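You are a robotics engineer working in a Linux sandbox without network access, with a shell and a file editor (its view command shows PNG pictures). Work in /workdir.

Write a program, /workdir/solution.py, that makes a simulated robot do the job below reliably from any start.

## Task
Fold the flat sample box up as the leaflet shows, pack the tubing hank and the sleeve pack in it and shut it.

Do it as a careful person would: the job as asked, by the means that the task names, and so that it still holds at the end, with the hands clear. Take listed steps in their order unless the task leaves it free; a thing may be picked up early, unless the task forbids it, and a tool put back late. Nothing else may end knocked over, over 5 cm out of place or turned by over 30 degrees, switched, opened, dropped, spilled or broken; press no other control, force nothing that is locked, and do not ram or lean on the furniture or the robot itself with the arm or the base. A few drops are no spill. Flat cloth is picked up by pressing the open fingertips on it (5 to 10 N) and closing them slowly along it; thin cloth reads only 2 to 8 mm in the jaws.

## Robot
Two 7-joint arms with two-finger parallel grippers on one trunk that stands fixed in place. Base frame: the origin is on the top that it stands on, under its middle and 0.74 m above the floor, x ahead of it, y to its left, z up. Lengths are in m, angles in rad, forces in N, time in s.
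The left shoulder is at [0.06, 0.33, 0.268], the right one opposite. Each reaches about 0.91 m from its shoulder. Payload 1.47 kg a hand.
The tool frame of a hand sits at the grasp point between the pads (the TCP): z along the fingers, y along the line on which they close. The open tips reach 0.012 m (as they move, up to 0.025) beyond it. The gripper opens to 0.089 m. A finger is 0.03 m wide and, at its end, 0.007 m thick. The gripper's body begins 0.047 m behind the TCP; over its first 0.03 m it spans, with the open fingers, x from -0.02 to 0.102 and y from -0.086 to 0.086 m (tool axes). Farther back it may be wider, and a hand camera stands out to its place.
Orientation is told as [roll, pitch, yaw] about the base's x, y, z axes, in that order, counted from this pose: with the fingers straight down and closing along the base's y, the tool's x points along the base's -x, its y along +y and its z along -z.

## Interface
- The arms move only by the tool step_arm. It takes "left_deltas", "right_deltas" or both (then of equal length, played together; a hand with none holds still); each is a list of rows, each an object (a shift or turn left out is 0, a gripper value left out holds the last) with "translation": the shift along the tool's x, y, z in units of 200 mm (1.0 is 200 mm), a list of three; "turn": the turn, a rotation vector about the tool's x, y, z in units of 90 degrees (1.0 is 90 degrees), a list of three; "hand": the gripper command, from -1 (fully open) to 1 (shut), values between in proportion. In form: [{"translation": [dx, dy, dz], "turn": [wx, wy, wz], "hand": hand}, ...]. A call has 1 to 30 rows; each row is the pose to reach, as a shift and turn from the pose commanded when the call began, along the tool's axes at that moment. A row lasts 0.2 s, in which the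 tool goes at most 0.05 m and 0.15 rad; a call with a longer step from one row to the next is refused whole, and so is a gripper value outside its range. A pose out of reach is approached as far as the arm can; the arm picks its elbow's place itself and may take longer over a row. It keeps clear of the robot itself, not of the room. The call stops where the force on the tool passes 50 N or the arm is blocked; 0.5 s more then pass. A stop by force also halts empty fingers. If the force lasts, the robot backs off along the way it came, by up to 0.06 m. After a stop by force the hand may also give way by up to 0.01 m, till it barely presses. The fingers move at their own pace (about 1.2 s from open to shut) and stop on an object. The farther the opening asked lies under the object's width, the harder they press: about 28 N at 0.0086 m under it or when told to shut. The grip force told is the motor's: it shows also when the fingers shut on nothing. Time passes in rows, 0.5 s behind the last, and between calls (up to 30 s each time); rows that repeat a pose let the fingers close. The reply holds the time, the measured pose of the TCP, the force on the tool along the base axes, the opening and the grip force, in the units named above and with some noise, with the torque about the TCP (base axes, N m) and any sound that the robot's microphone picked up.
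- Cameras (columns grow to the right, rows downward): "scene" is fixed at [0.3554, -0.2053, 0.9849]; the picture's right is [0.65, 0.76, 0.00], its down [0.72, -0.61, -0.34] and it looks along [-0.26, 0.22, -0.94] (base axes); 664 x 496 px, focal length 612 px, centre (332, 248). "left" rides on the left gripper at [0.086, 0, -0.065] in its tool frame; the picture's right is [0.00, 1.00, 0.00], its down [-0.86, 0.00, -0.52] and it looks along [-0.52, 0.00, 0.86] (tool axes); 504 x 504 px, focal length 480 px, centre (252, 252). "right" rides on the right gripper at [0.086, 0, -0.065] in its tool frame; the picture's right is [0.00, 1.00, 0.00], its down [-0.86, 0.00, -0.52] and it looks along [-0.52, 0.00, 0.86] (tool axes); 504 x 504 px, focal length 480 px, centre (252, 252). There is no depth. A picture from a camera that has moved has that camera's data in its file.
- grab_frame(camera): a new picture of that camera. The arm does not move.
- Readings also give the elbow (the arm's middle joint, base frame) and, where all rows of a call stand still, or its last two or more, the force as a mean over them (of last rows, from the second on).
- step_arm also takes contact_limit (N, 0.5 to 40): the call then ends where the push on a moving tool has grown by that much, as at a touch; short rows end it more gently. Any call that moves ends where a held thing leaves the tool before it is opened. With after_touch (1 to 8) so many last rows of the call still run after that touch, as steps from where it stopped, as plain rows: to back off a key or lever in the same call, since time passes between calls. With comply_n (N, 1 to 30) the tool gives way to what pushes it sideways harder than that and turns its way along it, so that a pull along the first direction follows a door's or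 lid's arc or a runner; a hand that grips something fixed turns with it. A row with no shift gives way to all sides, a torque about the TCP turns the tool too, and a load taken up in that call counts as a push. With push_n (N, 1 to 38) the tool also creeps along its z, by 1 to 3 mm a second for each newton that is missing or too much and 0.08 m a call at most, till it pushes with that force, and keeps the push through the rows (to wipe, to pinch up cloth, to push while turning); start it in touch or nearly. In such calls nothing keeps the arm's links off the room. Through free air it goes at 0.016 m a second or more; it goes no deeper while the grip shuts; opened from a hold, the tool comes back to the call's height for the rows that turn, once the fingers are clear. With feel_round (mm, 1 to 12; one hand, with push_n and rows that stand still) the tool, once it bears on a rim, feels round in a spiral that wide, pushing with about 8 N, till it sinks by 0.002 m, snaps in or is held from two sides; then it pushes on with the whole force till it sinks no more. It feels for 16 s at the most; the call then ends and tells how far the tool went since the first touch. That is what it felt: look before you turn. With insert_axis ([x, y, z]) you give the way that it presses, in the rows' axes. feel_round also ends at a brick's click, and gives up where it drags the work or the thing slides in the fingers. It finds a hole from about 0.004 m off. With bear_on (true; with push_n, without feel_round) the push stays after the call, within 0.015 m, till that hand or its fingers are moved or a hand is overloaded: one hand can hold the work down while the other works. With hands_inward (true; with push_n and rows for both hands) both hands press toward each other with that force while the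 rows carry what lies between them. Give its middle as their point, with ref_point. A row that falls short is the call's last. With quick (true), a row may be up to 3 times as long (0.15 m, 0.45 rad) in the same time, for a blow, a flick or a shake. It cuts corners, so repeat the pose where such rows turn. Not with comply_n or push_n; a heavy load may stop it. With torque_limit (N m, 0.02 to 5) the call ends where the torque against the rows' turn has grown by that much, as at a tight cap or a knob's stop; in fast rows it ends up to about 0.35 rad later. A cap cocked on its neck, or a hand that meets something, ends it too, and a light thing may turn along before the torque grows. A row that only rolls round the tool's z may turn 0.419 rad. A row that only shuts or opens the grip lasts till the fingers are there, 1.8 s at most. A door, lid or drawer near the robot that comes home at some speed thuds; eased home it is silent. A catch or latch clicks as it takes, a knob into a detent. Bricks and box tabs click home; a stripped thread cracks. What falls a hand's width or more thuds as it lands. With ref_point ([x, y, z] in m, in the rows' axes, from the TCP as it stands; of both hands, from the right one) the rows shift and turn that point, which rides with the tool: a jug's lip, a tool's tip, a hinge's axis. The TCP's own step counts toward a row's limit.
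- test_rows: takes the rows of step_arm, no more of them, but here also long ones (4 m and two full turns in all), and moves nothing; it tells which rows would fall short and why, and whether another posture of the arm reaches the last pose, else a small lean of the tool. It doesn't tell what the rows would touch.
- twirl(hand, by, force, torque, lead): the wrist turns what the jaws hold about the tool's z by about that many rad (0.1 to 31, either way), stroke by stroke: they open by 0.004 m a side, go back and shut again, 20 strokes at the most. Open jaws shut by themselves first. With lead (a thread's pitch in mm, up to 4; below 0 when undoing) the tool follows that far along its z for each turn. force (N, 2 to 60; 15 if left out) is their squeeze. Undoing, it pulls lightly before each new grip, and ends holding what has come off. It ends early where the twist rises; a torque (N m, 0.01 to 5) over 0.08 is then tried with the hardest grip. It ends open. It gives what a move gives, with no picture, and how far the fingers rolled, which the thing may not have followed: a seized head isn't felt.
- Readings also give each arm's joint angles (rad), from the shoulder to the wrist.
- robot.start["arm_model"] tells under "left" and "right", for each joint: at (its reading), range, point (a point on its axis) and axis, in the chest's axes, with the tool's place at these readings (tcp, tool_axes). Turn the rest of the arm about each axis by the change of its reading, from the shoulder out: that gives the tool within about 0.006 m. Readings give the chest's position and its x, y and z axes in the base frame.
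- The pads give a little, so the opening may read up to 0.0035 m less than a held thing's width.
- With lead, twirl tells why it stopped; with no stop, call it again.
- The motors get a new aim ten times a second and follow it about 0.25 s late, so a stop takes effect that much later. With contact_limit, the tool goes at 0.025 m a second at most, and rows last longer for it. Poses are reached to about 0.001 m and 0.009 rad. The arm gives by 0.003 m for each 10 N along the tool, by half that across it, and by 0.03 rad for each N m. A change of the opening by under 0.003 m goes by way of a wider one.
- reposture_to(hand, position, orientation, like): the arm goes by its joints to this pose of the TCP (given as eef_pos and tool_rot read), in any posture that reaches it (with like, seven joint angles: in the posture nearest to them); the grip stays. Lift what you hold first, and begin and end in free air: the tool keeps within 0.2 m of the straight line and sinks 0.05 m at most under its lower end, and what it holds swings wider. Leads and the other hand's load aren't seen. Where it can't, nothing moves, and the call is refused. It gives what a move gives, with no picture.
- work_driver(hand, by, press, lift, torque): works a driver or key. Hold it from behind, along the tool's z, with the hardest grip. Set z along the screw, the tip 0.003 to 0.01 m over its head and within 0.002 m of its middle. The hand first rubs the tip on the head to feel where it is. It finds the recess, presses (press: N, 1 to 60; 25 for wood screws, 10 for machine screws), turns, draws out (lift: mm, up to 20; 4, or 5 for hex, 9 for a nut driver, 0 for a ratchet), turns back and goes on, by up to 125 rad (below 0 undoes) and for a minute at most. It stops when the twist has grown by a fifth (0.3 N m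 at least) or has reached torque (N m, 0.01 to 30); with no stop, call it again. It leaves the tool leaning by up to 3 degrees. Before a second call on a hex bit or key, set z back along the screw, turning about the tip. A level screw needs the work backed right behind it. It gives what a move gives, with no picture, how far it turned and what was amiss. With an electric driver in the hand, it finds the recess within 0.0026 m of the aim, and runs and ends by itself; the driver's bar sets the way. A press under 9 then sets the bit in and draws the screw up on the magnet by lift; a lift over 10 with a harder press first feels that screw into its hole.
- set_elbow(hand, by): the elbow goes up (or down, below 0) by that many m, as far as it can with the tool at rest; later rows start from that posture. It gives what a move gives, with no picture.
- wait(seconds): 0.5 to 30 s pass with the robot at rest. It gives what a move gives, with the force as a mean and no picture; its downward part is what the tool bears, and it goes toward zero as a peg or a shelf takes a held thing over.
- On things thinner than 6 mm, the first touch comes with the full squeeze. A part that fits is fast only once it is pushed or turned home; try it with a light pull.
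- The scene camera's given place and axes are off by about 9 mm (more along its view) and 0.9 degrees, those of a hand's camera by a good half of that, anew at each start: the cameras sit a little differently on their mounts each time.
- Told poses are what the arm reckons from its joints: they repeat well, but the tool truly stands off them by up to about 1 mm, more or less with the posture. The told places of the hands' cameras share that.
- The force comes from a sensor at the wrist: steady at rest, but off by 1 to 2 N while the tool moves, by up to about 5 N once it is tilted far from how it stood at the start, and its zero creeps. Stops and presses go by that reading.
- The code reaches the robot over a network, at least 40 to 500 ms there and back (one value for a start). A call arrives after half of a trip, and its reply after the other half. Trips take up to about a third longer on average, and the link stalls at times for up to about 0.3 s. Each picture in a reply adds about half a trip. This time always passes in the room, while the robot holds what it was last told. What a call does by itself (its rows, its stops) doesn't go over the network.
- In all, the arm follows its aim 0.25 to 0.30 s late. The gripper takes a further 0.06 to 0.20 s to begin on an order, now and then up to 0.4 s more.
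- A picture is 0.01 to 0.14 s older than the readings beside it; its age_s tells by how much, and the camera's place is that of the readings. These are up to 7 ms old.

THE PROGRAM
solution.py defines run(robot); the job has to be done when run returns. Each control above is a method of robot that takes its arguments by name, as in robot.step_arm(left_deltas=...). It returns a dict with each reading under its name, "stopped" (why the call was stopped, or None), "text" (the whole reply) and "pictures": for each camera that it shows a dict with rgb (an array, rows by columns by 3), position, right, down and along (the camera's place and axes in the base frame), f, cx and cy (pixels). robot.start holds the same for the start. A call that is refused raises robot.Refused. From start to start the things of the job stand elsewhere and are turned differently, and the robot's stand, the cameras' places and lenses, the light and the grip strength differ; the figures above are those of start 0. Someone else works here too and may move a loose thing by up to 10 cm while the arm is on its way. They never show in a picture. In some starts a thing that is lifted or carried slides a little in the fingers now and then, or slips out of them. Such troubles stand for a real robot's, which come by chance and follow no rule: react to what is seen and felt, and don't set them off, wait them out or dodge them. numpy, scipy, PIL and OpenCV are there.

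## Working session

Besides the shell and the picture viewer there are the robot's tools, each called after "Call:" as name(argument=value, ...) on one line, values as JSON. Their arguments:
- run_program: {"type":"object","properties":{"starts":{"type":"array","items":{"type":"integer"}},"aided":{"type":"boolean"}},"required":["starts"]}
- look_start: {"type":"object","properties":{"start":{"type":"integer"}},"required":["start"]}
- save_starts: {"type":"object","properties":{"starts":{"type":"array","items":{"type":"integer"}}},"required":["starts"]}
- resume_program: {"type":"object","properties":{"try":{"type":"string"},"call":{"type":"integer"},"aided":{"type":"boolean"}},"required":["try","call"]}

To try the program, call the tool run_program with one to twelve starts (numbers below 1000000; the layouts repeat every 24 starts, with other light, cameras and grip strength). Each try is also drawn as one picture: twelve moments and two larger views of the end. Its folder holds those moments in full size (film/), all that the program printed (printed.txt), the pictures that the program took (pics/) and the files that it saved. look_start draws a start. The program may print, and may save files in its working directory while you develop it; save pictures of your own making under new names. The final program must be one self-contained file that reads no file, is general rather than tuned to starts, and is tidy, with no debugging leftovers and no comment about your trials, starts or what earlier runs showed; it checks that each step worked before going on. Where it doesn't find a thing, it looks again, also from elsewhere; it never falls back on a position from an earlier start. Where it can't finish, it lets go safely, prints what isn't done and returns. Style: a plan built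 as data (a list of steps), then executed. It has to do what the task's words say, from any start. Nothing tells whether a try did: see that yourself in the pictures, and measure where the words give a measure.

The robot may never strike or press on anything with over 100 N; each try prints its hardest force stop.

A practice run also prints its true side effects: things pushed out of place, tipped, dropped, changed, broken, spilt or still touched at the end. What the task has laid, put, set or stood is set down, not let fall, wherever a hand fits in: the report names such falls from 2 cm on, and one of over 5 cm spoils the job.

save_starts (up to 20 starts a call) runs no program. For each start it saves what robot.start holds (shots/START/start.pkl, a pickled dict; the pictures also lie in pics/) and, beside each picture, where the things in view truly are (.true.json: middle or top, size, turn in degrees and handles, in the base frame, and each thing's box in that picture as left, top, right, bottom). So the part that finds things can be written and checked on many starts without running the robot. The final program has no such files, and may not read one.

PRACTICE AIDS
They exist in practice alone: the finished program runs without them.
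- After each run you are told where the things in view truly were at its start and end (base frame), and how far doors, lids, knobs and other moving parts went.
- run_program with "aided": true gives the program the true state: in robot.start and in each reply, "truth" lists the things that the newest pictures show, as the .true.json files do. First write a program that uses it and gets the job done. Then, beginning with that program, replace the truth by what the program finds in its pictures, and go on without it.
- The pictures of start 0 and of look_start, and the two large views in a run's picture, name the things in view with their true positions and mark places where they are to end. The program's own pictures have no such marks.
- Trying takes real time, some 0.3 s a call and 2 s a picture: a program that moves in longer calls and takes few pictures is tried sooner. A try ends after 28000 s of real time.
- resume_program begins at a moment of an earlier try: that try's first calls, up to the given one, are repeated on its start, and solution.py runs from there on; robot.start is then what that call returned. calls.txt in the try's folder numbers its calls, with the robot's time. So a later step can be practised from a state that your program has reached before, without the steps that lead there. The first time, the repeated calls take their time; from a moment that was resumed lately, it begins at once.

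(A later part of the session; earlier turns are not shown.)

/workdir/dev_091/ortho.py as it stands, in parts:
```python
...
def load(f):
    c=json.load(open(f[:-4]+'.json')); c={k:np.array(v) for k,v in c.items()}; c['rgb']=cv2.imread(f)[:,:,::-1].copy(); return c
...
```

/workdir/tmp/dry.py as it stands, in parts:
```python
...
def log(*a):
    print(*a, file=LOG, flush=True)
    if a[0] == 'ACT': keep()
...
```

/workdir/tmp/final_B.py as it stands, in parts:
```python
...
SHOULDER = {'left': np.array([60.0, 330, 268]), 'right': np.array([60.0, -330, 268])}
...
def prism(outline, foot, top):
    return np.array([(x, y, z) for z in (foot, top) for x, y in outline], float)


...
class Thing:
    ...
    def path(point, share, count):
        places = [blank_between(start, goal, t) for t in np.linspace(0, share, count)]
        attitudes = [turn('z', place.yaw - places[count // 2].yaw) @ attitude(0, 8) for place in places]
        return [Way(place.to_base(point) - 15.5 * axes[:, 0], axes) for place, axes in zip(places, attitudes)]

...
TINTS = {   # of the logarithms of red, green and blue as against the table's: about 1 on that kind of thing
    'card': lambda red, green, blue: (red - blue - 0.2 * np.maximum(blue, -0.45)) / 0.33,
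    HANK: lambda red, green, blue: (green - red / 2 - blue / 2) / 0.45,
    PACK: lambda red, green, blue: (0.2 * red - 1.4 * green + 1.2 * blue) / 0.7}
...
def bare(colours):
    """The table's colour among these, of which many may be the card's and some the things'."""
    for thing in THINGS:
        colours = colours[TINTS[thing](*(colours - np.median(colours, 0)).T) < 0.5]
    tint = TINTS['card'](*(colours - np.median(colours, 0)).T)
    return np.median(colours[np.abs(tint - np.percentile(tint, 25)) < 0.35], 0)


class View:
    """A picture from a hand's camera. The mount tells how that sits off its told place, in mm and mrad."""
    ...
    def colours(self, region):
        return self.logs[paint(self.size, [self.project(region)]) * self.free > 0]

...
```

View /workdir/tmp/slip134.png

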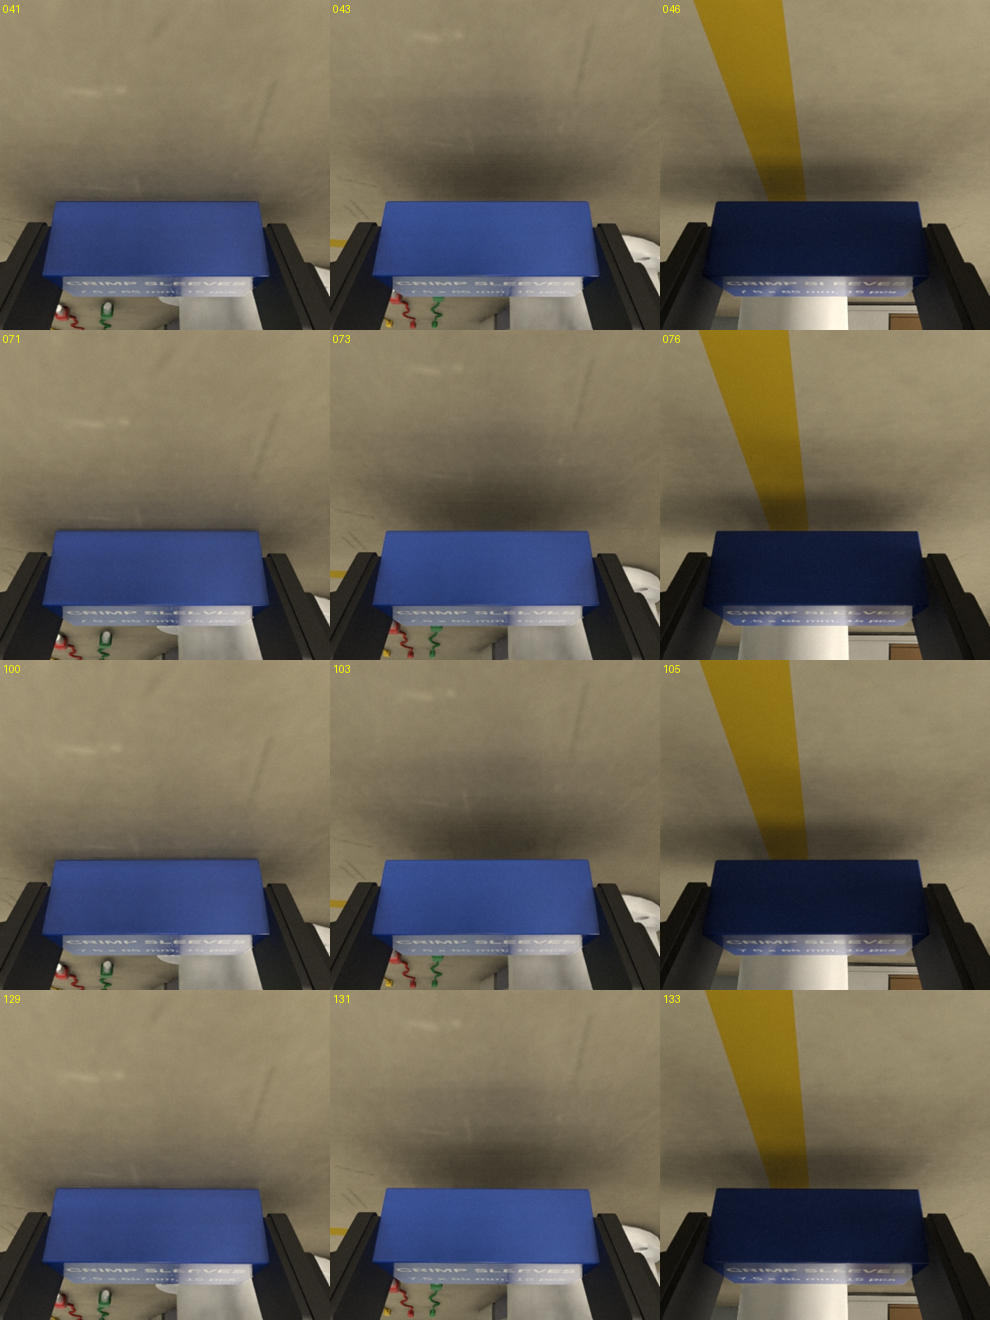

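```bash
cd /workdir; grep -n "def tint" -B32 -A16 solution.py; grep -n "^HANK\|^PACK" -A4 solution.py; grep -n "^class Thing" -A28 solution.py; grep -n "def confirms" -A24 solution.py; cat tmp/data.py | head -50
```

```text
575-
576-
577-class View:
578-    """A picture from a hand's camera. The mount tells how that sits off its told place, in mm and mrad."""
579-
580-    def __init__(self, hand, picture, mount, balls):
581-        self.hand, self.mount = hand, mount
582-        self.told = 1000 * np.array(picture['position']), np.array([picture[key] for key in ('right', 'down', 'along')]).T
583-        self.focal, self.centre = picture['f'], np.array([picture['cx'], picture['cy']]) - 0.5
584-        self.logs = np.log(cv2.GaussianBlur(np.float32(picture['rgb']), (0, 0), 0.7) + 8)
585-        self.size = self.logs.shape[1::-1]
586-        self.table = None
587-        hidden = paint(self.size, [self.project(ring(x, y, radius + 4, foot, min(top, self.told[0][2] - 60)))
588-                                   for x, y, radius, foot, top in COLUMNS])
589-        for place, radius in zip(*balls):
590-            depth = (place - self.told[0]) @ self.told[1][:, 2]
591-            if depth > radius + 20:
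592-                cv2.circle(hidden, self.project(place).astype(int).tolist(), int(self.focal * (radius + 2) / depth), 1, -1)
593-        self.free = np.float32(1 - hidden)
594-
595-    def camera(self, mount=None):
596-        (eye, axes), mount = self.told, self.mount if mount is None else mount
597-        return eye + axes @ mount[:3], axes @ cv2.Rodrigues(mount[3:] / 1000)[0]
598-
599-    def project(self, points, mount=None):
600-        eye, axes = self.camera(mount)
601-        local = (points - eye) @ axes
602-        return self.focal * local[..., :2] / np.maximum(local[..., 2:], 5) + self.centre
603-
604-    def colours(self, region):
605-        return self.logs[paint(self.size, [self.project(region)]) * self.free > 0]
606-
607:    def tint(self, kind):
608-        return np.float32(TINTS[kind](*cv2.split(self.logs - self.table)))
609-
610-    def from_above(self, kind):
611-        """For each cell of the table: 1 where the camera sees that kind of thing before it, -1 where not, 0 where it can't tell."""
612-        cells = np.dstack(np.meshgrid(*map(np.arange, PLAN_SIZE))) * CELL + PLAN_CORNER
613-        tint = self.tint(kind)
614-        vote = np.clip(4 * tint - 2, -1, 1) * self.free * (kind != 'card' or tint < 3)
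615-        return filled(kind, sample(np.float32(vote), self.project(np.dstack([cells, 0 * cells[..., 0]]))))
616-
617-    def shadow(self, kind, solids):
618-        """The cells of the table that these solids cover from the camera."""
619-        eye = self.camera()[0]
620-        cast = [eye[:2] + (corners - eye)[:, :2] * eye[2] / np.maximum(eye[2] - corners[:, 2:], 20) for corners in solids]
621-        return filled(kind, paint(PLAN_SIZE, [(corners - PLAN_CORNER) / CELL for corners in cast]))
622-
623-    def silhouette(self, kind, solids):
415:HANK_SECTION = ((20, 8.5), (23, 15), (31, 17), (39, 15), (42, 8.5), (39, 2), (23, 2))
416:HANK = Thing('tubing hank', [np.array([r * heading(a) + z * UP for r, z in HANK_SECTION for a in (start, start + 20)])
417-                             for start in range(0, 360, 20)], 42, 20,
418-             [Grip(0, 30.5, cam, 22, 37) for cam in (0, 180)], [], 0)
419:PACK = Thing('sleeve pack', [prism(mirrored([(35, -20), (35, 20)]), 0, 25)], 40, 180,
420-             [Grip(0, 0, cam, 40, 64) for cam in (0, 180)] + [Grip(0, 0, cam, 70, 88) for cam in (90, -90)],
421-             [Grip(x, 0, cam, 40, 80, askew) for cam in (0, 180) for x in (-18, 0, 18) for askew in (-24, 0, 24)], 15)
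422-THINGS = (HANK, PACK)
423-
393:class Thing:
394-    name: str
395-    solids: list        # the corners of its convex parts
396-    radius: float
397-    alike: int          # it looks the same when turned by that much
398-    grips: list
399-    awkward_grips: list
400-    plain_from: float   # under this height its colour can't be relied on
401-
402-    def points(self):
403-        corners = np.concatenate(self.solids)
404-        return spread(cv2.convexHull(np.float32(corners[:, :2]))[:, 0], corners[:, 2].max())
405-
406-    def turned(self, place):
407-        return [place.moved(yaw=a) for a in range(0, 360, self.alike)]
408-
409-    def like(self, place, other):
410-        """That place, turned as nearly like the other as makes no difference, or None if they are not close."""
411-        place = replace(place, yaw=other.yaw) if self.alike < 180 else place
412-        return next((turned for turned in self.turned(place) if turned.near(other, 12, 9)), None)
413-
414-
415-HANK_SECTION = ((20, 8.5), (23, 15), (31, 17), (39, 15), (42, 8.5), (39, 2), (23, 2))
416-HANK = Thing('tubing hank', [np.array([r * heading(a) + z * UP for r, z in HANK_SECTION for a in (start, start + 20)])
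417-                             for start in range(0, 360, 20)], 42, 20,
418-             [Grip(0, 30.5, cam, 22, 37) for cam in (0, 180)], [], 0)
419-PACK = Thing('sleeve pack', [prism(mirrored([(35, -20), (35, 20)]), 0, 25)], 40, 180,
420-             [Grip(0, 0, cam, 40, 64) for cam in (0, 180)] + [Grip(0, 0, cam, 70, 88) for cam in (90, -90)],
421-             [Grip(x, 0, cam, 40, 80, askew) for cam in (0, 180) for x in (-18, 0, 18) for askew in (-24, 0, 24)], 15)
781:    def confirms(self, view, box, angles):
782-        """Whether the box's outline, as far as it is in the picture, is where it should be."""
783-        place, _, share = refine([view], 'card', box, angles)
784-        return len(view.silhouette('card', solids_at('card', box, angles))[1]) < 25 or (share > 0.35 and place.near(box, 7, 3))
785-
786-    def find(self, views, thing, last=None):
787-        """The thing's place, or None unless a picture shows its colour over most of its shape and hardly any around it."""
788-        def shows(view):
789-            vote, inside = view.from_above(thing), view.shadow(thing, solids_at(thing, place, {})) > 0
790-            around = border(border(inside) | inside) > 0
791-            return vote[inside].mean() > 0.4 and (vote[around] > 0).mean() < 0.1
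792-
793-        place = Frame(last.x, last.y, 0) if last else Frame(200, 0, 0)
794-        for reach in (140 if last else 500, 40):
795-            place = search(views, thing, place, {}, range(0, 180, 10) if thing.alike == 180 else [0], reach)
796-        views = [view for view in views if shows(view)]
797-        return refine(views, thing, place, {})[0] if views else None
798-
799-    def top_line(self, hand, thing):
800-        """For each column of the hand's picture, the row in which a held thing begins."""
801-        coloured = cv2.erode(np.uint8(self.view(hand).tint(thing) > 0.5), np.ones((5, 5)))[150:]
802-        return np.where(coloured.any(0), coloured.argmax(0), 999)
803-
804-    def shift_of(self, hand, thing, line):
805-        """By how many pixels a held thing has moved since it showed that top line."""
import json, glob, os, numpy as np, cv2
from PIL import Image
def load(run):
    d=glob.glob('/workdir/runs/'+run)[0]; out=[]
    F=sorted((f[:-4] for f in glob.glob(d+'/pics/*.png') if not os.path.basename(f).startswith('000')), key=lambda f:int(os.path.basename(f).split('_')[0]))
    for l,f in zip(open(d+'/views.txt'),F):
        v=eval(l.replace('np.float64','')); assert f.endswith(v['hand'])
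        v['file']=f; out.append(v)
    return out
def pic(v):
    p=json.load(open(v['file']+'.json')); p['rgb']=np.array(Image.open(v['file']+'.png').convert('RGB')); return p
```

```bash
cd /workdir; grep -n "^TINTS" -A8 solution.py; grep -n "^class Eyes" -A62 solution.py; sed -n 700,780p solution.py; cat runs/095_start134/pics/046_left.json | tr -d '\n ' | cut -c1-500
```

```text
537:TINTS = {   # of the logarithms of red, green and blue as against the table's: about 1 on that kind of thing
538-    'card': lambda red, green, blue: (red - blue - 0.2 * np.maximum(blue, -0.45)) / 0.33,
539-    HANK: lambda red, green, blue: (green - red / 2 - blue / 2) / 0.45,
540-    PACK: lambda red, green, blue: (0.2 * red - 1.4 * green + 1.2 * blue) / 0.7}
541-CELL, PLAN_CORNER, PLAN_SIZE = 3, np.array([-240, -576]), (288, 384)   # the table from above: mm a cell, origin, cells
542-
543-
544-def paint(size, polygons):
545-    mask = np.zeros(size[::-1], np.uint8)
742:class Eyes:
743-    """Finds the box and the things by fitting their outlines to the pictures of the hands' cameras."""
744-
745-    def __init__(self, robot, arms):
746-        self.robot, self.arms = robot, arms
747-        self.mounts = {hand: np.zeros(6) for hand in HANDS}
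748-        self.table = {}
749-
750-    def view(self, hand):
751-        picture = self.robot.grab_frame(camera=hand)['pictures'][hand]
752-        balls = [hand_balls(self.arms.measured(each), self.arms.gap(each)) for each in HANDS]
753-        view = View(hand, picture, self.mounts[hand], [np.concatenate(part) for part in zip(*balls)])
754-        if hand not in self.table:   # a camera's first picture is of the table before its shoulder
755-            side = np.sign(SHOULDER[hand][1])
756-            self.table[hand] = bare(view.colours(prism(list(itertools.product((130, 295), (side * 170, side * 410))), 0, 0)))
757-        view.table = self.table[hand]
758-        return view
759-
760-    def calibrate(self, views):
761-        """The flat blank's place, or None. Views from all round it also tell how the cameras sit on the hands."""
762-        for mount in self.mounts.values():
763-            mount[:] = 0
764-        place = search(views, 'card', Frame(200, 0, 0), {}, range(-180, 180, 5))
765-        place, _, share = refine(views, 'card', place, {}, mounts=self.mounts, reaches=(20, 14, 8, 5, 3, 3, 3))
766-        return place if share > 0.7 else None
767-
768-    def follow(self, views, box, angles, expect, loose):
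769-        """The box's place and angles, or None. It was last seen as box and angles tell, and should since have changed by expect."""
770-        fits = []
771-        for rank, guess in enumerate([{**angles, **expect}] + [angles] * bool(expect)):
772-            place, _, share = refine(views, 'card', box, guess)
773-            for place in [place] if share > 0.8 else [box, refine(views, 'card', search(views, 'card', box, guess, range(-60, 61, 4)), guess)[0]]:
774-                score, *fit = bend_to_fit(views, place, guess, loose)
775-                fits.append((score - 40 * rank, *fit))
776-            if share > 0.93 and all(abs(fits[-1][2][name] - angle) < 10 for name, angle in guess.items()):
777-                break
778-        _, place, angles, share = max(fits, key=lambda fit: fit[0])
779-        return (place, angles) if share > 0.6 else None
780-
781-    def confirms(self, view, box, angles):
782-        """Whether the box's outline, as far as it is in the picture, is where it should be."""
783-        place, _, share = refine([view], 'card', box, angles)
784-        return len(view.silhouette('card', solids_at('card', box, angles))[1]) < 25 or (share > 0.35 and place.near(box, 7, 3))
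785-
786-    def find(self, views, thing, last=None):
787-        """The thing's place, or None unless a picture shows its colour over most of its shape and hardly any around it."""
788-        def shows(view):
789-            vote, inside = view.from_above(thing), view.shadow(thing, solids_at(thing, place, {})) > 0
790-            around = border(border(inside) | inside) > 0
791-            return vote[inside].mean() > 0.4 and (vote[around] > 0).mean() < 0.1
792-
793-        place = Frame(last.x, last.y, 0) if last else Frame(200, 0, 0)
794-        for reach in (140 if last else 500, 40):
795-            place = search(views, thing, place, {}, range(0, 180, 10) if thing.alike == 180 else [0], reach)
796-        views = [view for view in views if shows(view)]
797-        return refine(views, thing, place, {})[0] if views else None
798-
799-    def top_line(self, hand, thing):
800-        """For each column of the hand's picture, the row in which a held thing begins."""
801-        coloured = cv2.erode(np.uint8(self.view(hand).tint(thing) > 0.5), np.ones((5, 5)))[150:]
802-        return np.where(coloured.any(0), coloured.argmax(0), 999)
803-
804-    def shift_of(self, hand, thing, line):
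            break
        now = pixels(values, marks)
        miss = np.concatenate([view.edges(kind, at, normals, reach) for (view, _, normals), at in zip(marks, now)])
        normals, now, share = np.concatenate([mark[2] for mark in marks]), np.concatenate(now), np.mean(np.abs(miss) <= 2)
        slopes = np.transpose([((np.concatenate(pixels(values + step, marks)) - now) * normals).sum(1) * 10
                               for step in np.eye(len(values)) / 10])[~np.isnan(miss)]
        miss, change = miss[~np.isnan(miss)], np.zeros(len(values))
        for scale in np.geomspace(reach, max(1, reach / 4), 5):
            weighted = slopes.T / 4 / (1 + ((miss - slopes @ change) / scale) ** 2) ** 2
            change = np.linalg.solve(weighted @ slopes + np.diag(doubt ** -2), weighted @ miss + (prior - values) / doubt ** 2)
        values += change
        for hand, mount in zip(hands, values[4 + len(creases):].reshape(-1, 6)):
            mounts[hand][:] = mount
    return Frame(*values[:3]), {**angles, **dict(zip(creases, values[4:]))}, share


def bend_to_fit(views, place, angles, loose):
    """Tries other angles for the loose creases, in pairs and one by one, keeps those that explain the pictures clearly better
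    and refines the fit. Gives its score, place, angles and share."""
    votes = [view.from_above('card') for view in views]

    def cover(place, tried):
        solids = solids_at('card', place, tried)
        return sum((vote * view.shadow('card', solids)).sum() for view, vote in zip(views, votes))

    def cost(tried):
        return sum(30 + abs(tried[name] - angle) / 2 for name, angle in angles.items() if tried[name] != angle)

    choices = [[dict(zip(pair, both)) for both in itertools.product(range(0, 91, 15), repeat=2)]
               for pair in (('back wall', 'lid'), ('front wall', 'wall top')) if pair[0] in loose]
    choices += [[{name: a} for a in (angles[name], *range(-40 * ('ear' in name), 101, 10))] for name in loose]
    best = angles
    for _ in range(2):
        before = best
        for changes in choices:
            best = max([best, *[{**best, **change} for change in changes]], key=lambda tried: cover(place, tried) - cost(tried))
        if best == before:
            break
    place, bent, share = refine(views, 'card', place, best, loose, reaches=(8, 5, 3, 3))
    return cover(place, bent) - cost(best), place, bent, share


class Eyes:
    """Finds the box and the things by fitting their outlines to the pictures of the hands' cameras."""

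    def __init__(self, robot, arms):
        self.robot, self.arms = robot, arms
        self.mounts = {hand: np.zeros(6) for hand in HANDS}
        self.table = {}

    def view(self, hand):
        picture = self.robot.grab_frame(camera=hand)['pictures'][hand]
        balls = [hand_balls(self.arms.measured(each), self.arms.gap(each)) for each in HANDS]
        view = View(hand, picture, self.mounts[hand], [np.concatenate(part) for part in zip(*balls)])
        if hand not in self.table:   # a camera's first picture is of the table before its shoulder
            side = np.sign(SHOULDER[hand][1])
            self.table[hand] = bare(view.colours(prism(list(itertools.product((130, 295), (side * 170, side * 410))), 0, 0)))
        view.table = self.table[hand]
        return view

    def calibrate(self, views):
        """The flat blank's place, or None. Views from all round it also tell how the cameras sit on the hands."""
        for mount in self.mounts.values():
            mount[:] = 0
        place = search(views, 'card', Frame(200, 0, 0), {}, range(-180, 180, 5))
        place, _, share = refine(views, 'card', place, {}, mounts=self.mounts, reaches=(20, 14, 8, 5, 3, 3, 3))
        return place if share > 0.7 else None

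    def follow(self, views, box, angles, expect, loose):
        """The box's place and angles, or None. It was last seen as box and angles tell, and should since have changed by expect."""
        fits = []
        for rank, guess in enumerate([{**angles, **expect}] + [angles] * bool(expect)):
            place, _, share = refine(views, 'card', box, guess)
            for place in [place] if share > 0.8 else [box, refine(views, 'card', search(views, 'card', box, guess, range(-60, 61, 4)), guess)[0]]:
                score, *fit = bend_to_fit(views, place, guess, loose)
                fits.append((score - 40 * rank, *fit))
            if share > 0.93 and all(abs(fits[-1][2][name] - angle) < 10 for name, angle in guess.items()):
                break
        _, place, angles, share = max(fits, key=lambda fit: fit[0])
        return (place, angles) if share > 0.6 else None

{"position":[0.3729,0.3044,0.0624],"right":[0.0002,-1.0,0.0051],"down":[-0.5106,0.0043,0.8598],"along":[-0.8598,-0.0027,-0.5106],"f":480.0,"cx":252.0,"cy":252.0,"age_s":0.046}
```

```bash
cd /workdir; cat > tmp/held.py <<'E'
import sys, glob, os, json, pickle, itertools, numpy as np, cv2
sys.path.insert(0,'/workdir/tmp')
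import final_B as S
from PIL import Image
def pic(f):
    p=json.load(open(f[:-4]+'.json')); p['rgb']=np.array(Image.open(f).convert('RGB')); return p
def view(f):
    hand=f[:-4].split('_')[-1]
    return S.View(hand,pic(f),np.zeros(6),[[],[]])
out=[]
for d in sorted(glob.glob('/workdir/runs/09[0145]_start*')):
    F=sorted((f for f in glob.glob(d+'/pics/*.png') if not os.path.basename(f).startswith('000')), key=lambda f:int(os.path.basename(f).split('_')[0]))
    calls=[l.split()[3] for l in open(d+'/calls.txt')]
    idx=[i for i,c in enumerate(calls) if c=='grab_frame']
    assert len(idx)==len(F),(d,len(idx),len(F))
    table={}
    for f in F:
        h=f[:-4].split('_')[-1]
        if h not in table:
            side=np.sign(S.SHOULDER[h][1])
            table[h]=S.bare(view(f).colours(S.prism(list(itertools.product((130,295),(side*170,side*410))),0,0)))
    k=1
    while k<len(F)-1:
        between=calls[idx[k-1]+1:idx[k]]
        nxt=calls[idx[k]+1:idx[k+1]]
        if set(between)=={'step_arm'} and 3<=len(between)<=4 and set(nxt)=={'step_arm'} and len(nxt)<=2:
            v=view(F[k]); v.table=table[v.hand]
            sh={t.name:(v.tint(t)[250:]>0.5).mean() for t in S.THINGS}
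            name=max(sh,key=sh.get)
            if sh[name]>0.05:
                grp=[F[k],F[k+1]]
                n2=calls[idx[k+1]+1:idx[k+2]]
                if set(n2)=={'step_arm'} and len(n2)<=2: grp.append(F[k+2])
                out.append((d,name,grp,table[v.hand])); k+=len(grp); continue
        k+=1
pickle.dump(out,open('/workdir/tmp/held.pkl','wb')); print(len(out), sum(len(o[2])==3 for o in out))
E
python3 tmp/held.py
cat > tmp/held2.py <<'E'
import sys, pickle, numpy as np, cv2
sys.path.insert(0,'/workdir/tmp')
import final_B as S
from PIL import Image
H=pickle.load(open('/workdir/tmp/held.pkl','rb'))
T={t.name:t for t in S.THINGS}
def logs(f): return np.log(cv2.GaussianBlur(np.float32(np.array(Image.open(f).convert('RGB'))),(0,0),0.7)+8)
def line(L,table,t,thr):
    tint=np.float32(S.TINTS[t](*cv2.split(L-table)))
    c=cv2.erode(np.uint8(tint>thr),np.ones((5,5)))[150:]
    return np.where(c.any(0),c.argmax(0),999)
def shift(a,b):
    s=np.abs(b-a)[a<999]; return np.percentile(s,90) if len(s) else 0
rows=[]
for d,name,grp,table in H:
    Ls=[logs(f) for f in grp]; r={}
    for thr in (0.5,0.35,0.25):
        ls=[line(L,table,T[name],thr) for L in Ls]
        r[thr]=[int(shift(ls[0],l)) for l in ls[1:]]
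    rows.append(r)
    if max(max(v) for v in r.values())>8: print(d[-12:],name[:6],grp[0][-13:],r)
E
python3 tmp/held2.py
```

```text
152 148
090_start110 sleeve /520_left.png {0.5: [1, 8], 0.35: [2, 8], 0.25: [3, 21]}
090_start115 tubing 470_right.png {0.5: [30], 0.35: [30], 0.25: [30]}
090_start115 sleeve /519_left.png {0.5: [2, 2], 0.35: [3, 2], 0.25: [6, 23]}
090_start117 sleeve /517_left.png {0.5: [2, 1], 0.35: [2, 2], 0.25: [17, 2]}
090_start118 sleeve /474_left.png {0.5: [1, 2], 0.35: [2, 2], 0.25: [74, 5]}
091_start122 sleeve /043_left.png {0.5: [2, 2], 0.35: [2, 3], 0.25: [659, 665]}
091_start122 sleeve /494_left.png {0.5: [2, 3], 0.35: [3, 3], 0.25: [4, 10]}
091_start123 sleeve /517_left.png {0.5: [1, 9], 0.35: [2, 9], 0.25: [2, 27]}
091_start124 sleeve /502_left.png {0.5: [1, 1], 0.35: [2, 1], 0.25: [4, 36]}
091_start127 tubing 477_right.png {0.5: [51], 0.35: [38], 0.25: [29]}
091_start127 tubing 500_right.png {0.5: [16, 16], 0.35: [14, 14], 0.25: [14, 14]}
091_start127 sleeve /543_left.png {0.5: [1, 2], 0.35: [3, 3], 0.25: [82, 5]}
091_start129 tubing 473_right.png {0.5: [19, 20], 0.35: [18, 20], 0.25: [18, 19]}
091_start130 sleeve /042_left.png {0.5: [26, 14], 0.35: [14, 12], 0.25: [13, 12]}
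094_start144 sleeve /519_left.png {0.5: [2, 1], 0.35: [2, 2], 0.25: [4, 18]}
094_start145 sleeve /542_left.png {0.5: [2, 3], 0.35: [3, 2], 0.25: [38, 3]}
094_start146 sleeve /520_left.png {0.5: [2, 1], 0.35: [2, 2], 0.25: [4, 20]}
094_start151 sleeve /042_left.png {0.5: [1, 2], 0.35: [1, 2], 0.25: [4, 21]}
094_start151 tubing 513_right.png {0.5: [47], 0.35: [51], 0.25: [50]}
094_start151 sleeve /563_left.png {0.5: [2, 2], 0.35: [2, 1], 0.25: [9, 3]}
094_start153 tubing 471_right.png {0.5: [20, 22], 0.35: [16, 17], 0.25: [16, 17]}
094_start153 sleeve /497_left.png {0.5: [2, 1], 0.35: [2, 1], 0.25: [3, 9]}
094_start154 sleeve /041_left.png {0.5: [12, 10], 0.35: [11, 10], 0.25: [11, 11]}
094_start154 sleeve /521_left.png {0.5: [2, 2], 0.35: [3, 2], 0.25: [7, 46]}
094_start155 sleeve /040_left.png {0.5: [1, 1], 0.35: [1, 2], 0.25: [647, 369]}
094_start155 sleeve /478_left.png {0.5: [1, 2], 0.35: [2, 2], 0.25: [3, 31]}
095_start134 sleeve /041_left.png {0.5: [1, 41], 0.35: [1, 11], 0.25: [2, 7]}
095_start134 sleeve /071_left.png {0.5: [1, 725], 0.35: [1, 9], 0.25: [2, 6]}
095_start134 sleeve /100_left.png {0.5: [1, 718], 0.35: [1, 24], 0.25: [2, 9]}
095_start134 sleeve /129_left.png {0.5: [1, 722], 0.35: [1, 698], 0.25: [2, 8]}
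095_start134 sleeve /156_left.png {0.5: [1, 31], 0.35: [1, 9], 0.25: [2, 6]}
095_start134 sleeve /183_left.png {0.5: [1, 725], 0.35: [1, 27], 0.25: [2, 9]}
095_start134 sleeve /210_left.png {0.5: [1, 27], 0.35: [1, 8], 0.25: [2, 8]}
095_start134 sleeve /654_left.png {0.5: [2, 3], 0.35: [2, 3], 0.25: [3, 33]}
095_start135 sleeve /545_left.png {0.5: [2, 1], 0.35: [2, 2], 0.25: [3, 41]}
095_start137 sleeve 545_right.png {0.5: [3, 11], 0.35: [3, 10], 0.25: [3, 10]}
095_start138 tubing /529_left.png {0.5: [1, 13], 0.35: [4, 5], 0.25: [4, 5]}
095_start143 sleeve /544_left.png {0.5: [2, 11], 0.35: [2, 10], 0.25: [3, 10]}
```

```bash
cd /workdir; grep -n "def lift_lid" -A34 solution.py; grep -n "def begin" -A22 solution.py; grep -n "    def press" -A30 solution.py; grep -n "    def bear" -A14 solution.py; grep -n "    def go(self, paths" -A50 solution.py
```

```text
1191:    def lift_lid(self, hold):
1192-        """Pinches the standing flap and lifts the lid by it, so that a finger fits behind the lid afterwards."""
1193-        def on_flap(back, up=9, pull=0, **options):
1194-            return self.at(on_panel('lid', {'back wall': back}, [39, 220.5 + pull, up]), attitude(0, min(back, 36), -90), **options)
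1195-
1196-        rest = max(0, round(self.angles['back wall'] + 0.75 * self.angles['lid']))
1197-        self.begin('left', on_flap(rest, 60, 7, gap=36), hold, 22, 0)
1198-        self.go('left', on_flap(rest, 60, 7), on_flap(rest, 9, 7, step=15), on_flap(rest, gap=0, step=1, wait=4))
1199-        if not self.arms.holds('left'):
1200-            raise Failed('the fingers missed the flap')
1201-        self.go('left', *[on_flap(a, pull=min(2.5, a / 4), step=10) for a in range(rest + 2, 58, 4)], on_flap(58, pull=2.5, step=5, wait=5))
1202-        self.go('left', *[on_flap(a, step=15) for a in range(56, 23, -4)], on_flap(24, 9, 6, gap=36, step=1, wait=4), on_flap(24, 55, 6, step=15))
1203-
1204-    def raise_back_wall(self, hold):
1205-        """Gets a finger behind the lid and sweeps it up with the back wall."""
1206-        def behind(back, lid, step):
1207-            axes, angles = attitude(90, 20, 90), {'back wall': back, 'lid': lid}
1208-            if back + lid < 70:
1209-                edge = on_panel('lid', angles, [58, 222, 0])
1210-                corner = edge + min(25, (edge[2] - 3 - 31 * sin(20)) / cos(20)) * axes[:, 2]
1211-            else:
1212-                corner = on_panel('lid', angles, [58, 197, 0])
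1213-            return self.at(corner + 15.5 * axes[:, 0], axes, step=step, gap=0)
1214-
1215-        first, outward = max(7, round(self.angles['back wall']) - 5), heading(self.box.yaw + 90)
1216-        start = behind(first, 0, 40).shifted(24 * outward)
1217-        self.begin('left', start, hold, 22, 0)
1218-        self.go('left', start, *[behind(a, 0, 12) for a in range(first, 90, 5)], behind(90, 0, 12), replace(behind(90, 6, 8), wait=3),
1219-                *[behind(a, 0, 20) for a in range(90, 24, -10)], behind(30, 0, 20).shifted(30 * outward))
1220-
1221-    def shut_lid(self, hold):
1222-        """With the jaws open across the lid, the rear finger folds it down while the front one tucks the flap in."""
1223-        def astride(back, lid, along, lean, gap, step=40, wait=0):
1224-            axes, angles = attitude(180, lean, 90), {'back wall': back, 'lid': lid}
1225-            if back + lid + lean < 90:
1072:    def begin(self, hand, way, hold, newtons=33, brace=8):
1073-        """Brings one hand over its work and holds the box down with the other."""
1074-        self.approach({hand: way, hold.hand: self.at(hold.tip(), hold.axes, gap=0)})
1075-        self.go(hold.hand, self.at(hold.tip(45), hold.axes))
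1076-        self.lower({hold.hand: [self.at(hold.tip(4), hold.axes, wait=2)]})
1077-        self.arms.tare(hold.hand)
1078-        self.go(hold.hand, self.at(hold.tip(-3), hold.axes, step=2, wait=1))
1079-        self.arms.press({hold.hand: newtons * UP - brace * heading(self.box.yaw + hold.brace)})
1080-        self.confirm(hand)
1081-
1082-    def beside(self, crease):
1083-        """Gives waypoints by the fingers' distance from the crease and their height over the table."""
1084-        out, axes = heading(crease.az), attitude(crease.az + crease.twist)
1085-        offset = out * (crease.hinge + finger_reach(axes, out)) + heading(crease.az + 90) * crease.along
1086-        return lambda u, z, **options: self.at(offset + out * u + UP * z, axes, gap=0, **options)
1087-
1088-    def lift_edge(self, crease):
1089-        """Bears on the edge of a flat panel and takes it up by friction, till its crease is broken."""
1090-        hand, length, at, outward = crease.hand, crease.length, self.beside(crease), heading(self.box.yaw + crease.az)
1091-        self.go(hand, at(length + 7, 70), at(length + 7, 8), at(length + 7, 2.5, step=3, wait=2))
1092-        self.arms.tare(hand)
1093-        self.go(hand, at(length + 3, 2.5, step=4), at(length + 3, -1, step=1, wait=1))
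1094-        on_table = self.arms.aim[hand].tip[0] < TABLE_REACH - 10
278:    def press(self, wanted):
279-        """Shifts the hands, which are in touch or nearly, till each feels its force: {hand: force}."""
280-        for attempt in range(9):
281-            paths = {}
282-            for hand, force in wanted.items():
283-                miss = self.force(hand) - force
284-                if np.linalg.norm(miss) > (1.2 + 0.1 * np.linalg.norm(force)) * (1 + attempt // 5):
285-                    by = self.give(hand) @ miss
286-                    by *= min(0.9 if attempt < 3 else 0.6, 9 / np.linalg.norm(by))
287-                    paths[hand] = [self.aim[hand].shifted(by, step=1.5, gap=None, wait=2)]
288-            if not paths:
289-                return
290-            self.go(paths)
291-        raise Failed('the fingers found nothing firm to bear on')
292-
293-    def bear(self, hand):
294-        """Has the robot itself keep up a hand's push, which a stop of the other hand would otherwise end."""
295-        push = -(self.force(hand) + self.zero[hand]) @ self.aim[hand].axes[:, 2]
296-        self.go({hand: [replace(self.aim[hand], gap=None, wait=2)]}, push_n=float(np.clip(push, 10, 38)), bear_on=True)
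297-        self.bearing.add(hand)
298-
299-
300-# ---------------------------------------------------------------- the box
301-
302-def mirrored(half):
303-    return half + [(-x, y) for x, y in reversed(half)]
304-
305-
306-def blank_panels():
307-    """name: (parent, a point of the crease, the way the panel runs from it, outline), all as the blank lies flat.
308-
293:    def bear(self, hand):
294-        """Has the robot itself keep up a hand's push, which a stop of the other hand would otherwise end."""
295-        push = -(self.force(hand) + self.zero[hand]) @ self.aim[hand].axes[:, 2]
296-        self.go({hand: [replace(self.aim[hand], gap=None, wait=2)]}, push_n=float(np.clip(push, 10, 38)), bear_on=True)
297-        self.bearing.add(hand)
298-
299-
300-# ---------------------------------------------------------------- the box
301-
302-def mirrored(half):
303-    return half + [(-x, y) for x, y in reversed(half)]
304-
305-
306-def blank_panels():
307-    """name: (parent, a point of the crease, the way the panel runs from it, outline), all as the blank lies flat.
224:    def go(self, paths, holding=False, **options):
225-        """Plays {hand: waypoints}. Returns False where a contact_limit ended the move."""
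226-        paths = {hand: self.between(self.aim[hand], ways) for hand, ways in paths.items()}
227-        count = max(map(len, paths.values()))
228-        paths = {hand: ways + ways[-1:] * (count - len(ways)) for hand, ways in paths.items()}
229-        done = 0
230-        self.bearing -= set(paths)
231-        while done < count:
232-            part = {hand: ways[done:done + 30] for hand, ways in paths.items()}
233-            self.reply = self.robot.step_arm(
234-                **{hand + '_deltas': self.rows(hand, ways) for hand, ways in part.items()}, **options)
235-            self.sounds += self.reply['text']
236-            self.aim.update({hand: ways[-1] for hand, ways in part.items()})
237-            stopped = self.reply['stopped'] or ('out of reach' in self.reply['text'] and 'out of reach')
238-            if stopped:
239-                meant, self.aim = self.aim, {hand: self.measured(hand) for hand in HANDS}
240-                for hand in paths:
241-                    if not holding and abs(self.gap(hand) - (self.order[hand] or 0)) > 6:   # a stop halts empty fingers
242-                        self.order[hand] = None
243-                if 'left the tool' in stopped and not holding:
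244-                    # A finger that slides off the card counts as losing a hold: take the move up again.
245-                    row = int(re.search(r'row (\d+)', stopped).group(1))
246-                    self.aim.update({hand: meant[hand] for hand in self.bearing})
247-                    for hand in set(HANDS) - set(paths) - self.bearing:
248-                        self.go({hand: [replace(meant[hand], gap=None, step=4, wait=1)]})
249-                    return self.go({hand: ways[done + row - 1:] for hand, ways in paths.items()}, **options)
250-                if 'contact_limit' in options and self.reply['stopped']:
251-                    return False
252-                raise Failed('a move fell short: ' + stopped)
253-            done += 30
254-        return True
255-
256-    def swing(self, hand, way):
257-        """Goes there by the joints, through free air, and ends with the elbow up and the wrist unflipped."""
258-        side = 1 if hand == 'right' else -1
259-        reach = way.tip - WRIST * way.axes[:, 2] - SHOULDER[hand]
260-        facing, camera = azimuth(reach), azimuth(way.axes[:, 0])
261-        like = [side * facing / 3, -15, side * facing * 2 / 3, 150, 0, 40, side * wrap(facing - camera)]
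262-        self.reply = self.robot.reposture_to(
263-            hand=hand, position=((way.tip - TIP * way.axes[:, 2]) / 1000).tolist(), like=np.radians(like).tolist(),
264-            orientation=Rotation.from_matrix(way.axes @ DOWN.T).as_euler('xyz').tolist())
265-        self.aim[hand] = self.measured(hand)
266-
267-    def give(self, hand):
268-        """The matrix by which the fingertips yield to a force, in the arm's present posture."""
269-        model, tool = self.models[hand], self.aim[hand].axes
270-        tip = self.measured(hand).tip / 1000 - self.reply['chest position']
271-        axes, shift, levers = np.eye(3), np.zeros(3), []
272-        for point, axis, by in zip(model['point'], model['axis'], np.subtract(self.reply[hand + '_joint angles'], model['at'])):
273-            levers.append(np.cross(axes @ axis, tip - axes @ point - shift))
274-            bend = Rotation.from_rotvec(np.multiply(axis, by)).as_matrix()
```

```bash
cd /workdir; cat dev/mky.sh; cat dev/z2.py; cat dev/final.sh; d=runs/095_start140; awk '{print}' $d/calls.txt | sed -n '335,400p' | tr '\n' ';' | sed 's/ s / /g; s/step_arm/S/g; s/grab_frame/G/g; s/reposture_to/R/g'
```

```text
#!/bin/bash
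# mky.sh extra.py ; builds a solution for an AIDED resume of an unaided try: box and angles come from the truth, then experiment(job, robot)
cd /workdir
{ cat dev/core.py dev/model.py dev/plan.py dev/eyes.py dev/job.py dev/steps.py dev/dbg.py
cat <<'Q'
def run(robot):
    robot = Counting(robot); robot.start = robot.wait(seconds=0.5)
    job = Job(robot); job.confirm = lambda hand: None
    def spy(*cams):
        D.angles = {}
        for c in cams or ('scene',): note_truth(robot._r.grab_frame(camera=c).get('truth', [])); D.pics += 1
        log(f'   SPY pic{D.pics}', true_state(job.box or D.box))
    def adopt():
        spy('left', 'right'); job.box = D.box; job.angles.update(D.angles)
    job.spy, job.adopt = spy, adopt
    adopt()
    try: experiment(job, robot)
    except Exception as e: log('NOTE CRASH', repr(e)[:100], [(f.name, f.lineno) for f in traceback.extract_tb(e.__traceback__)][1:][-4:])
Q
cat $1; } > solution.py; python3 -m py_compile solution.py; date
def experiment(self, robot):
    self.failures = 1
    try: self.roll_in(ON_FLOOR_BACK)
    except Failed as e: log('NOTE', e)
    self.withdraw(); self.travel(AT_BOX); self.spy('left', 'right')
#!/bin/bash
# builds the tidy single file
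cd /workdir
cat dev/head.py dev/core.py dev/model.py dev/plan.py dev/eyes.py dev/job.py dev/steps.py | grep -v '# DEV' | sed "s/robot.start.get('arm_model') or MODELS/robot.start['arm_model']/" > ${OUT:-solution.py}
python3 -m py_compile ${OUT:-solution.py}; python3 -m pyflakes ${OUT:-solution.py} 2>/dev/null; wc -l ${OUT:-solution.py}; date
335 661.9 S;336 664.2 R;337 665.5 R;338 667.5 S;339 667.6 G;340 667.7 G;341 670.9 S;342 675.6 R;343 677.8 R;344 677.9 G;345 679.3 S;346 682.5 S;347 684.1 S;348 686.5 S;349 688.1 S;350 688.2 G;351 690.6 S;352 692.3 S;353 694.1 S;354 696.1 S;355 698.5 S;356 699.9 S;357 703.9 S;358 705.0 S;359 707.0 S;360 713.6 S;361 715.6 S;362 717.6 S;363 719.6 S;364 721.6 R;365 726.0 R;366 727.9 S;367 728.0 G;368 728.1 G;369 731.1 S;370 733.2 R;371 734.7 R;372 734.7 G;373 736.1 S;374 738.7 S;375 740.3 S;376 742.1 S;377 743.3 S;378 744.4 S;379 744.5 G;380 747.9 S;381 749.0 S;382 750.8 S;383 752.3 R;384 754.4 R;385 756.4 S;386 756.5 G;387 756.5 G;388 763.2 S;389 765.3 R;390 766.8 R;391 766.8 G;392 768.3 S;393 771.0 S;394 772.5 S;395 774.5 S;396 775.7 S;397 775.8 G;398 781.4 S;399 788.0 S;400 789.2 S;
```

```bash
cd /workdir; grep -n "def between" -A38 solution.py; grep -n "def withdraw" -A26 solution.py; cat dev/dbg.py | head -70; cat tmp/sub.py
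```

```text
199:    def between(start, ways):
200-        """One waypoint per row."""
201-        out = []
202-        for way in ways:
203-            spin = rotvec(start.axes.T @ way.axes)
204-            count = max(1, math.ceil(np.linalg.norm(way.tip - start.tip) / way.step),
205-                        math.ceil(np.linalg.norm(spin) / 0.14))
206-            for k in range(1, count + 1):
207-                axes = start.axes @ Rotation.from_rotvec(spin * k / count).as_matrix()
208-                out.append(Way(start.tip + (way.tip - start.tip) * k / count, axes, gap=way.gap))
209-            out += [out[-1]] * way.wait
210-            start = way
211-        return out
212-
213-    def rows(self, hand, ways):
214-        start, out = self.aim[hand], []
215-        for way in ways:
216-            shift = way.tip - TIP * way.axes[:, 2] - start.tip + TIP * start.axes[:, 2]
217-            out.append({'translation': (start.axes.T @ shift / 200).tolist(),
218-                        'turn': (rotvec(start.axes.T @ way.axes) / (math.pi / 2)).tolist()})
219-            if way.gap not in (None, self.order[hand]):   # the same order again would open the fingers for a moment
220-                self.order[hand] = way.gap
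221-                out[-1]['hand'] = float(np.clip(1 - 2 * way.gap / FULL_GAP, -1, 1))
222-        return out
223-
224-    def go(self, paths, holding=False, **options):
225-        """Plays {hand: waypoints}. Returns False where a contact_limit ended the move."""
226-        paths = {hand: self.between(self.aim[hand], ways) for hand, ways in paths.items()}
227-        count = max(map(len, paths.values()))
228-        paths = {hand: ways + ways[-1:] * (count - len(ways)) for hand, ways in paths.items()}
229-        done = 0
230-        self.bearing -= set(paths)
231-        while done < count:
232-            part = {hand: ways[done:done + 30] for hand, ways in paths.items()}
233-            self.reply = self.robot.step_arm(
234-                **{hand + '_deltas': self.rows(hand, ways) for hand, ways in part.items()}, **options)
235-            self.sounds += self.reply['text']
236-            self.aim.update({hand: ways[-1] for hand, ways in part.items()})
237-            stopped = self.reply['stopped'] or ('out of reach' in self.reply['text'] and 'out of reach')
973:    def withdraw(self):
974-        """Lets go, takes the strain off fingers that press without dragging the card, and lifts the hands."""
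975-        arms = self.arms
976-        self.set_gaps({hand: min(arms.gap(hand) + 14, FULL_GAP) for hand in HANDS if arms.holds(hand)})
977-        for aside in (0, 50, 50):
978-            eased = {hand: Way(arms.measured(hand).tip + UP, arms.aim[hand].axes, step=4) for hand in HANDS}
979-            high = {hand: self.cruise(way).shifted([0, math.copysign(aside, SHOULDER[hand][1]), 0]) for hand, way in eased.items()}
980-            paths = {hand: [way, way.shifted(20 * UP, step=15), high[hand].shifted(
981-                         max(0, 35 - apart(*high.values())) * heading(azimuth(way.tip - eased[OTHER[hand]].tip)))]
982-                     for hand, way in eased.items() if aside or way.tip[2] < high[hand].tip[2] - 5}
983-            with contextlib.suppress(Failed):
984-                if not paths or arms.go(paths):
985-                    return
986-        raise Failed('the hands could not be lifted off the work')
987-
988-    def views(self, ways):
989-        self.travel(ways)
990-        self.set_gaps(dict.fromkeys(ways, FULL_GAP))
991-        return [self.eyes.view(hand) for hand in ways]
992-
993-    def note_things(self, views):
994-        for thing in THINGS:
995-            place = self.eyes.find(views, thing, self.things.get(thing))
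996-            if place:
997-                self.things[thing] = place
998-
999-    def survey(self):


# ---- DEV
import pickle, traceback
np.set_printoptions(precision=1, suppress=True)
LOG = open('log.txt', 'w')
def log(*a):
    print(*a, file=LOG, flush=True)
    if a[0] == 'ACT': keep()
SHORT = {'right side': 'RS', 'left side': 'LS', 'right front ear': 'RFE', 'left front ear': 'LFE', 'right back ear': 'RBE', 'left back ear': 'LBE',
         'front wall': 'FW', 'wall top': 'WT', 'inner wall': 'IW', 'back wall': 'BW', 'lid': 'LID', 'flap': 'FLAP', 'right wing': 'RW', 'left wing': 'LW'}
STATE = open('state.txt', 'w'); VIEWS = open('views.txt', 'w')
class D: n = 0; job = None; first = 0; step = 0; box = None; tilt = 0; angles = {}; things = {}; pics = 0
def DBG(arms, hands, q=False):
    f = D.job.box or Frame(); r = arms.reply
    s = f"#{D.n} {r['time']:.0f}s"
    for h in [*hands, *(arms.bearing - set(hands))]:
        m = arms.measured(h)
        s += f" | {h[0]} {f.to_local(m.tip)} e{(m.tip - arms.aim[h].tip) @ f.axes} F{arms.force(h) @ f.axes} g{arms.gap(h):.1f}"
        if abs(r[h + "_joint angles"][0]) > 2.4 or r[h + "_joint angles"][5] < 0: s += ' q' + str(np.round(np.degrees(r[h + '_joint angles'])).astype(int))
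    extra = [l[:230] for l in r['text'].split('\n') if not l.startswith(('left_', 'right_', 'chest', 'time', 'stops so', 'left joints', 'right joints'))]
    log(s.replace('  ', ' ').replace('  ', ' ').replace('[ ', '['), *extra)
def tup(f): return f and (float(f.x), float(f.y), float(f.yaw))
def keep():
    j = D.job
    print(repr((D.n, D.step, tup(j.box), {k: float(v) for k, v in j.angles.items()}, {t.name: tup(f) for t, f in j.things.items()}, [t.name for t in j.packed],
                {h: (np.array(v).tolist(), np.array(j.eyes.table.get(h, 0)).tolist()) for h, v in getattr(j.eyes, 'mounts', {}).items()})), file=STATE, flush=True)
def note_truth(truth):
    for t in truth:
        n = t['name'].replace('flat sample box ', '').replace('lid flap', 'flap').replace('lid wing', 'wing')
        if n in SHORT: D.angles[n] = t['now']
        if n == 'flat sample box': D.box = Frame(1000 * t['centre'][0], 1000 * t['centre'][1], t['yaw']); D.tilt = t['tilt']
        if n in ('tubing hank', 'sleeve pack'): D.things[n] = (*[round(1000 * v) for v in t['centre']], t['yaw'], t['tilt'])
def true_state(box):
    if D.box is None: return ''
    return ' '.join(f'{SHORT[k]}={v:.0f}' for k, v in sorted(D.angles.items()) if abs(v) > 1) + f' box={box.to_local([D.box.x, D.box.y, 0])[:2]} {wrap(D.box.yaw - box.yaw):.1f} t{D.tilt}'
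def shoot(robot, arms, hand): return robot.grab_frame(camera=hand)
class Counting:
    def __init__(self, robot): self._r = robot; self.start = robot.start; self.Refused = robot.Refused
    def __getattr__(self, name):
        def call(**k):
            D.n += 1; r = getattr(self._r, name)(**k)
            if name == 'grab_frame':
                note_truth(r.get('truth', [])); a = D.job.arms; j = D.job; D.pics += 1
                print(repr(dict(n=D.n, pic=D.pics, hand=k['camera'], step=D.step, by=[f.name for f in traceback.extract_stack()][-6:-1], box=tup(D.box), tilt=D.tilt, angles=D.angles, things=D.things,
                                belief=(tup(j.box), {k: round(float(v), 1) for k, v in j.angles.items()}),
                                hands={h: (a.measured(h).tip.round(2).tolist(), a.measured(h).axes.round(5).tolist(), round(a.gap(h), 1)) for h in HANDS})), file=VIEWS, flush=True)
            return r
        return call
_run, _Job = run, Job
if hasattr(Eyes, 'top_line'):
    _follow, _find, _confirms = Eyes.follow, Eyes.find, Eyes.confirms
    def follow(self, views, box, *a):
        r = _follow(self, views, box, *a)
        if not r: log(f'#{D.n} NOTE not seen', round(self.share, 2)); return r
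        est = ' '.join(f'{SHORT[k]}={v:.0f}' for k, v in sorted(r[1].items()) if abs(v) > 5)
        if D.box: log(f'#{D.n} SEE', true_state(box)); log('   EST', est.lower(), f'err {r[0].to_local([D.box.x, D.box.y, 0])[:2]} {wrap(D.box.yaw - r[0].yaw):.1f} share {self.share:.2f}')
        else: log(f'#{D.n} SEE', est, f'box={box.to_local([r[0].x, r[0].y, 0])[:2]} {wrap(r[0].yaw - box.yaw):.1f} t0'); log(f'   EST share {self.share:.2f}')
        return r
    def find(self, views, thing, last=None):
        r = _find(self, views, thing, last)
        if traceback.extract_stack()[-2].name != 'note_things' or (r and (not last or not r.near(last, 8))): log('   FIND', thing.name, r and np.array(tup(r)), D.things.get(thing.name), self.stats if not r else '')
        return r
    def confirms(self, *a):
        r = _confirms(self, *a)
        if not r or self.wrong[0] < 0.6: log('   CONFIRM', r, *self.wrong)
        return r
    Eyes.follow, Eyes.find, Eyes.confirms = follow, find, confirms
RESUME = None
def run(robot):
def sub(f,a,b,n=1):
    s=open(f).read(); assert s.count(a)>=1,(f,a)
    if n: assert s.count(a)==n,(f,a,s.count(a))
    open(f,'w').write(s.replace(a,b))
J,S,E,PL,C,M='dev/job.py','dev/steps.py','dev/eyes.py','dev/plan.py','dev/core.py','dev/model.py'
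```

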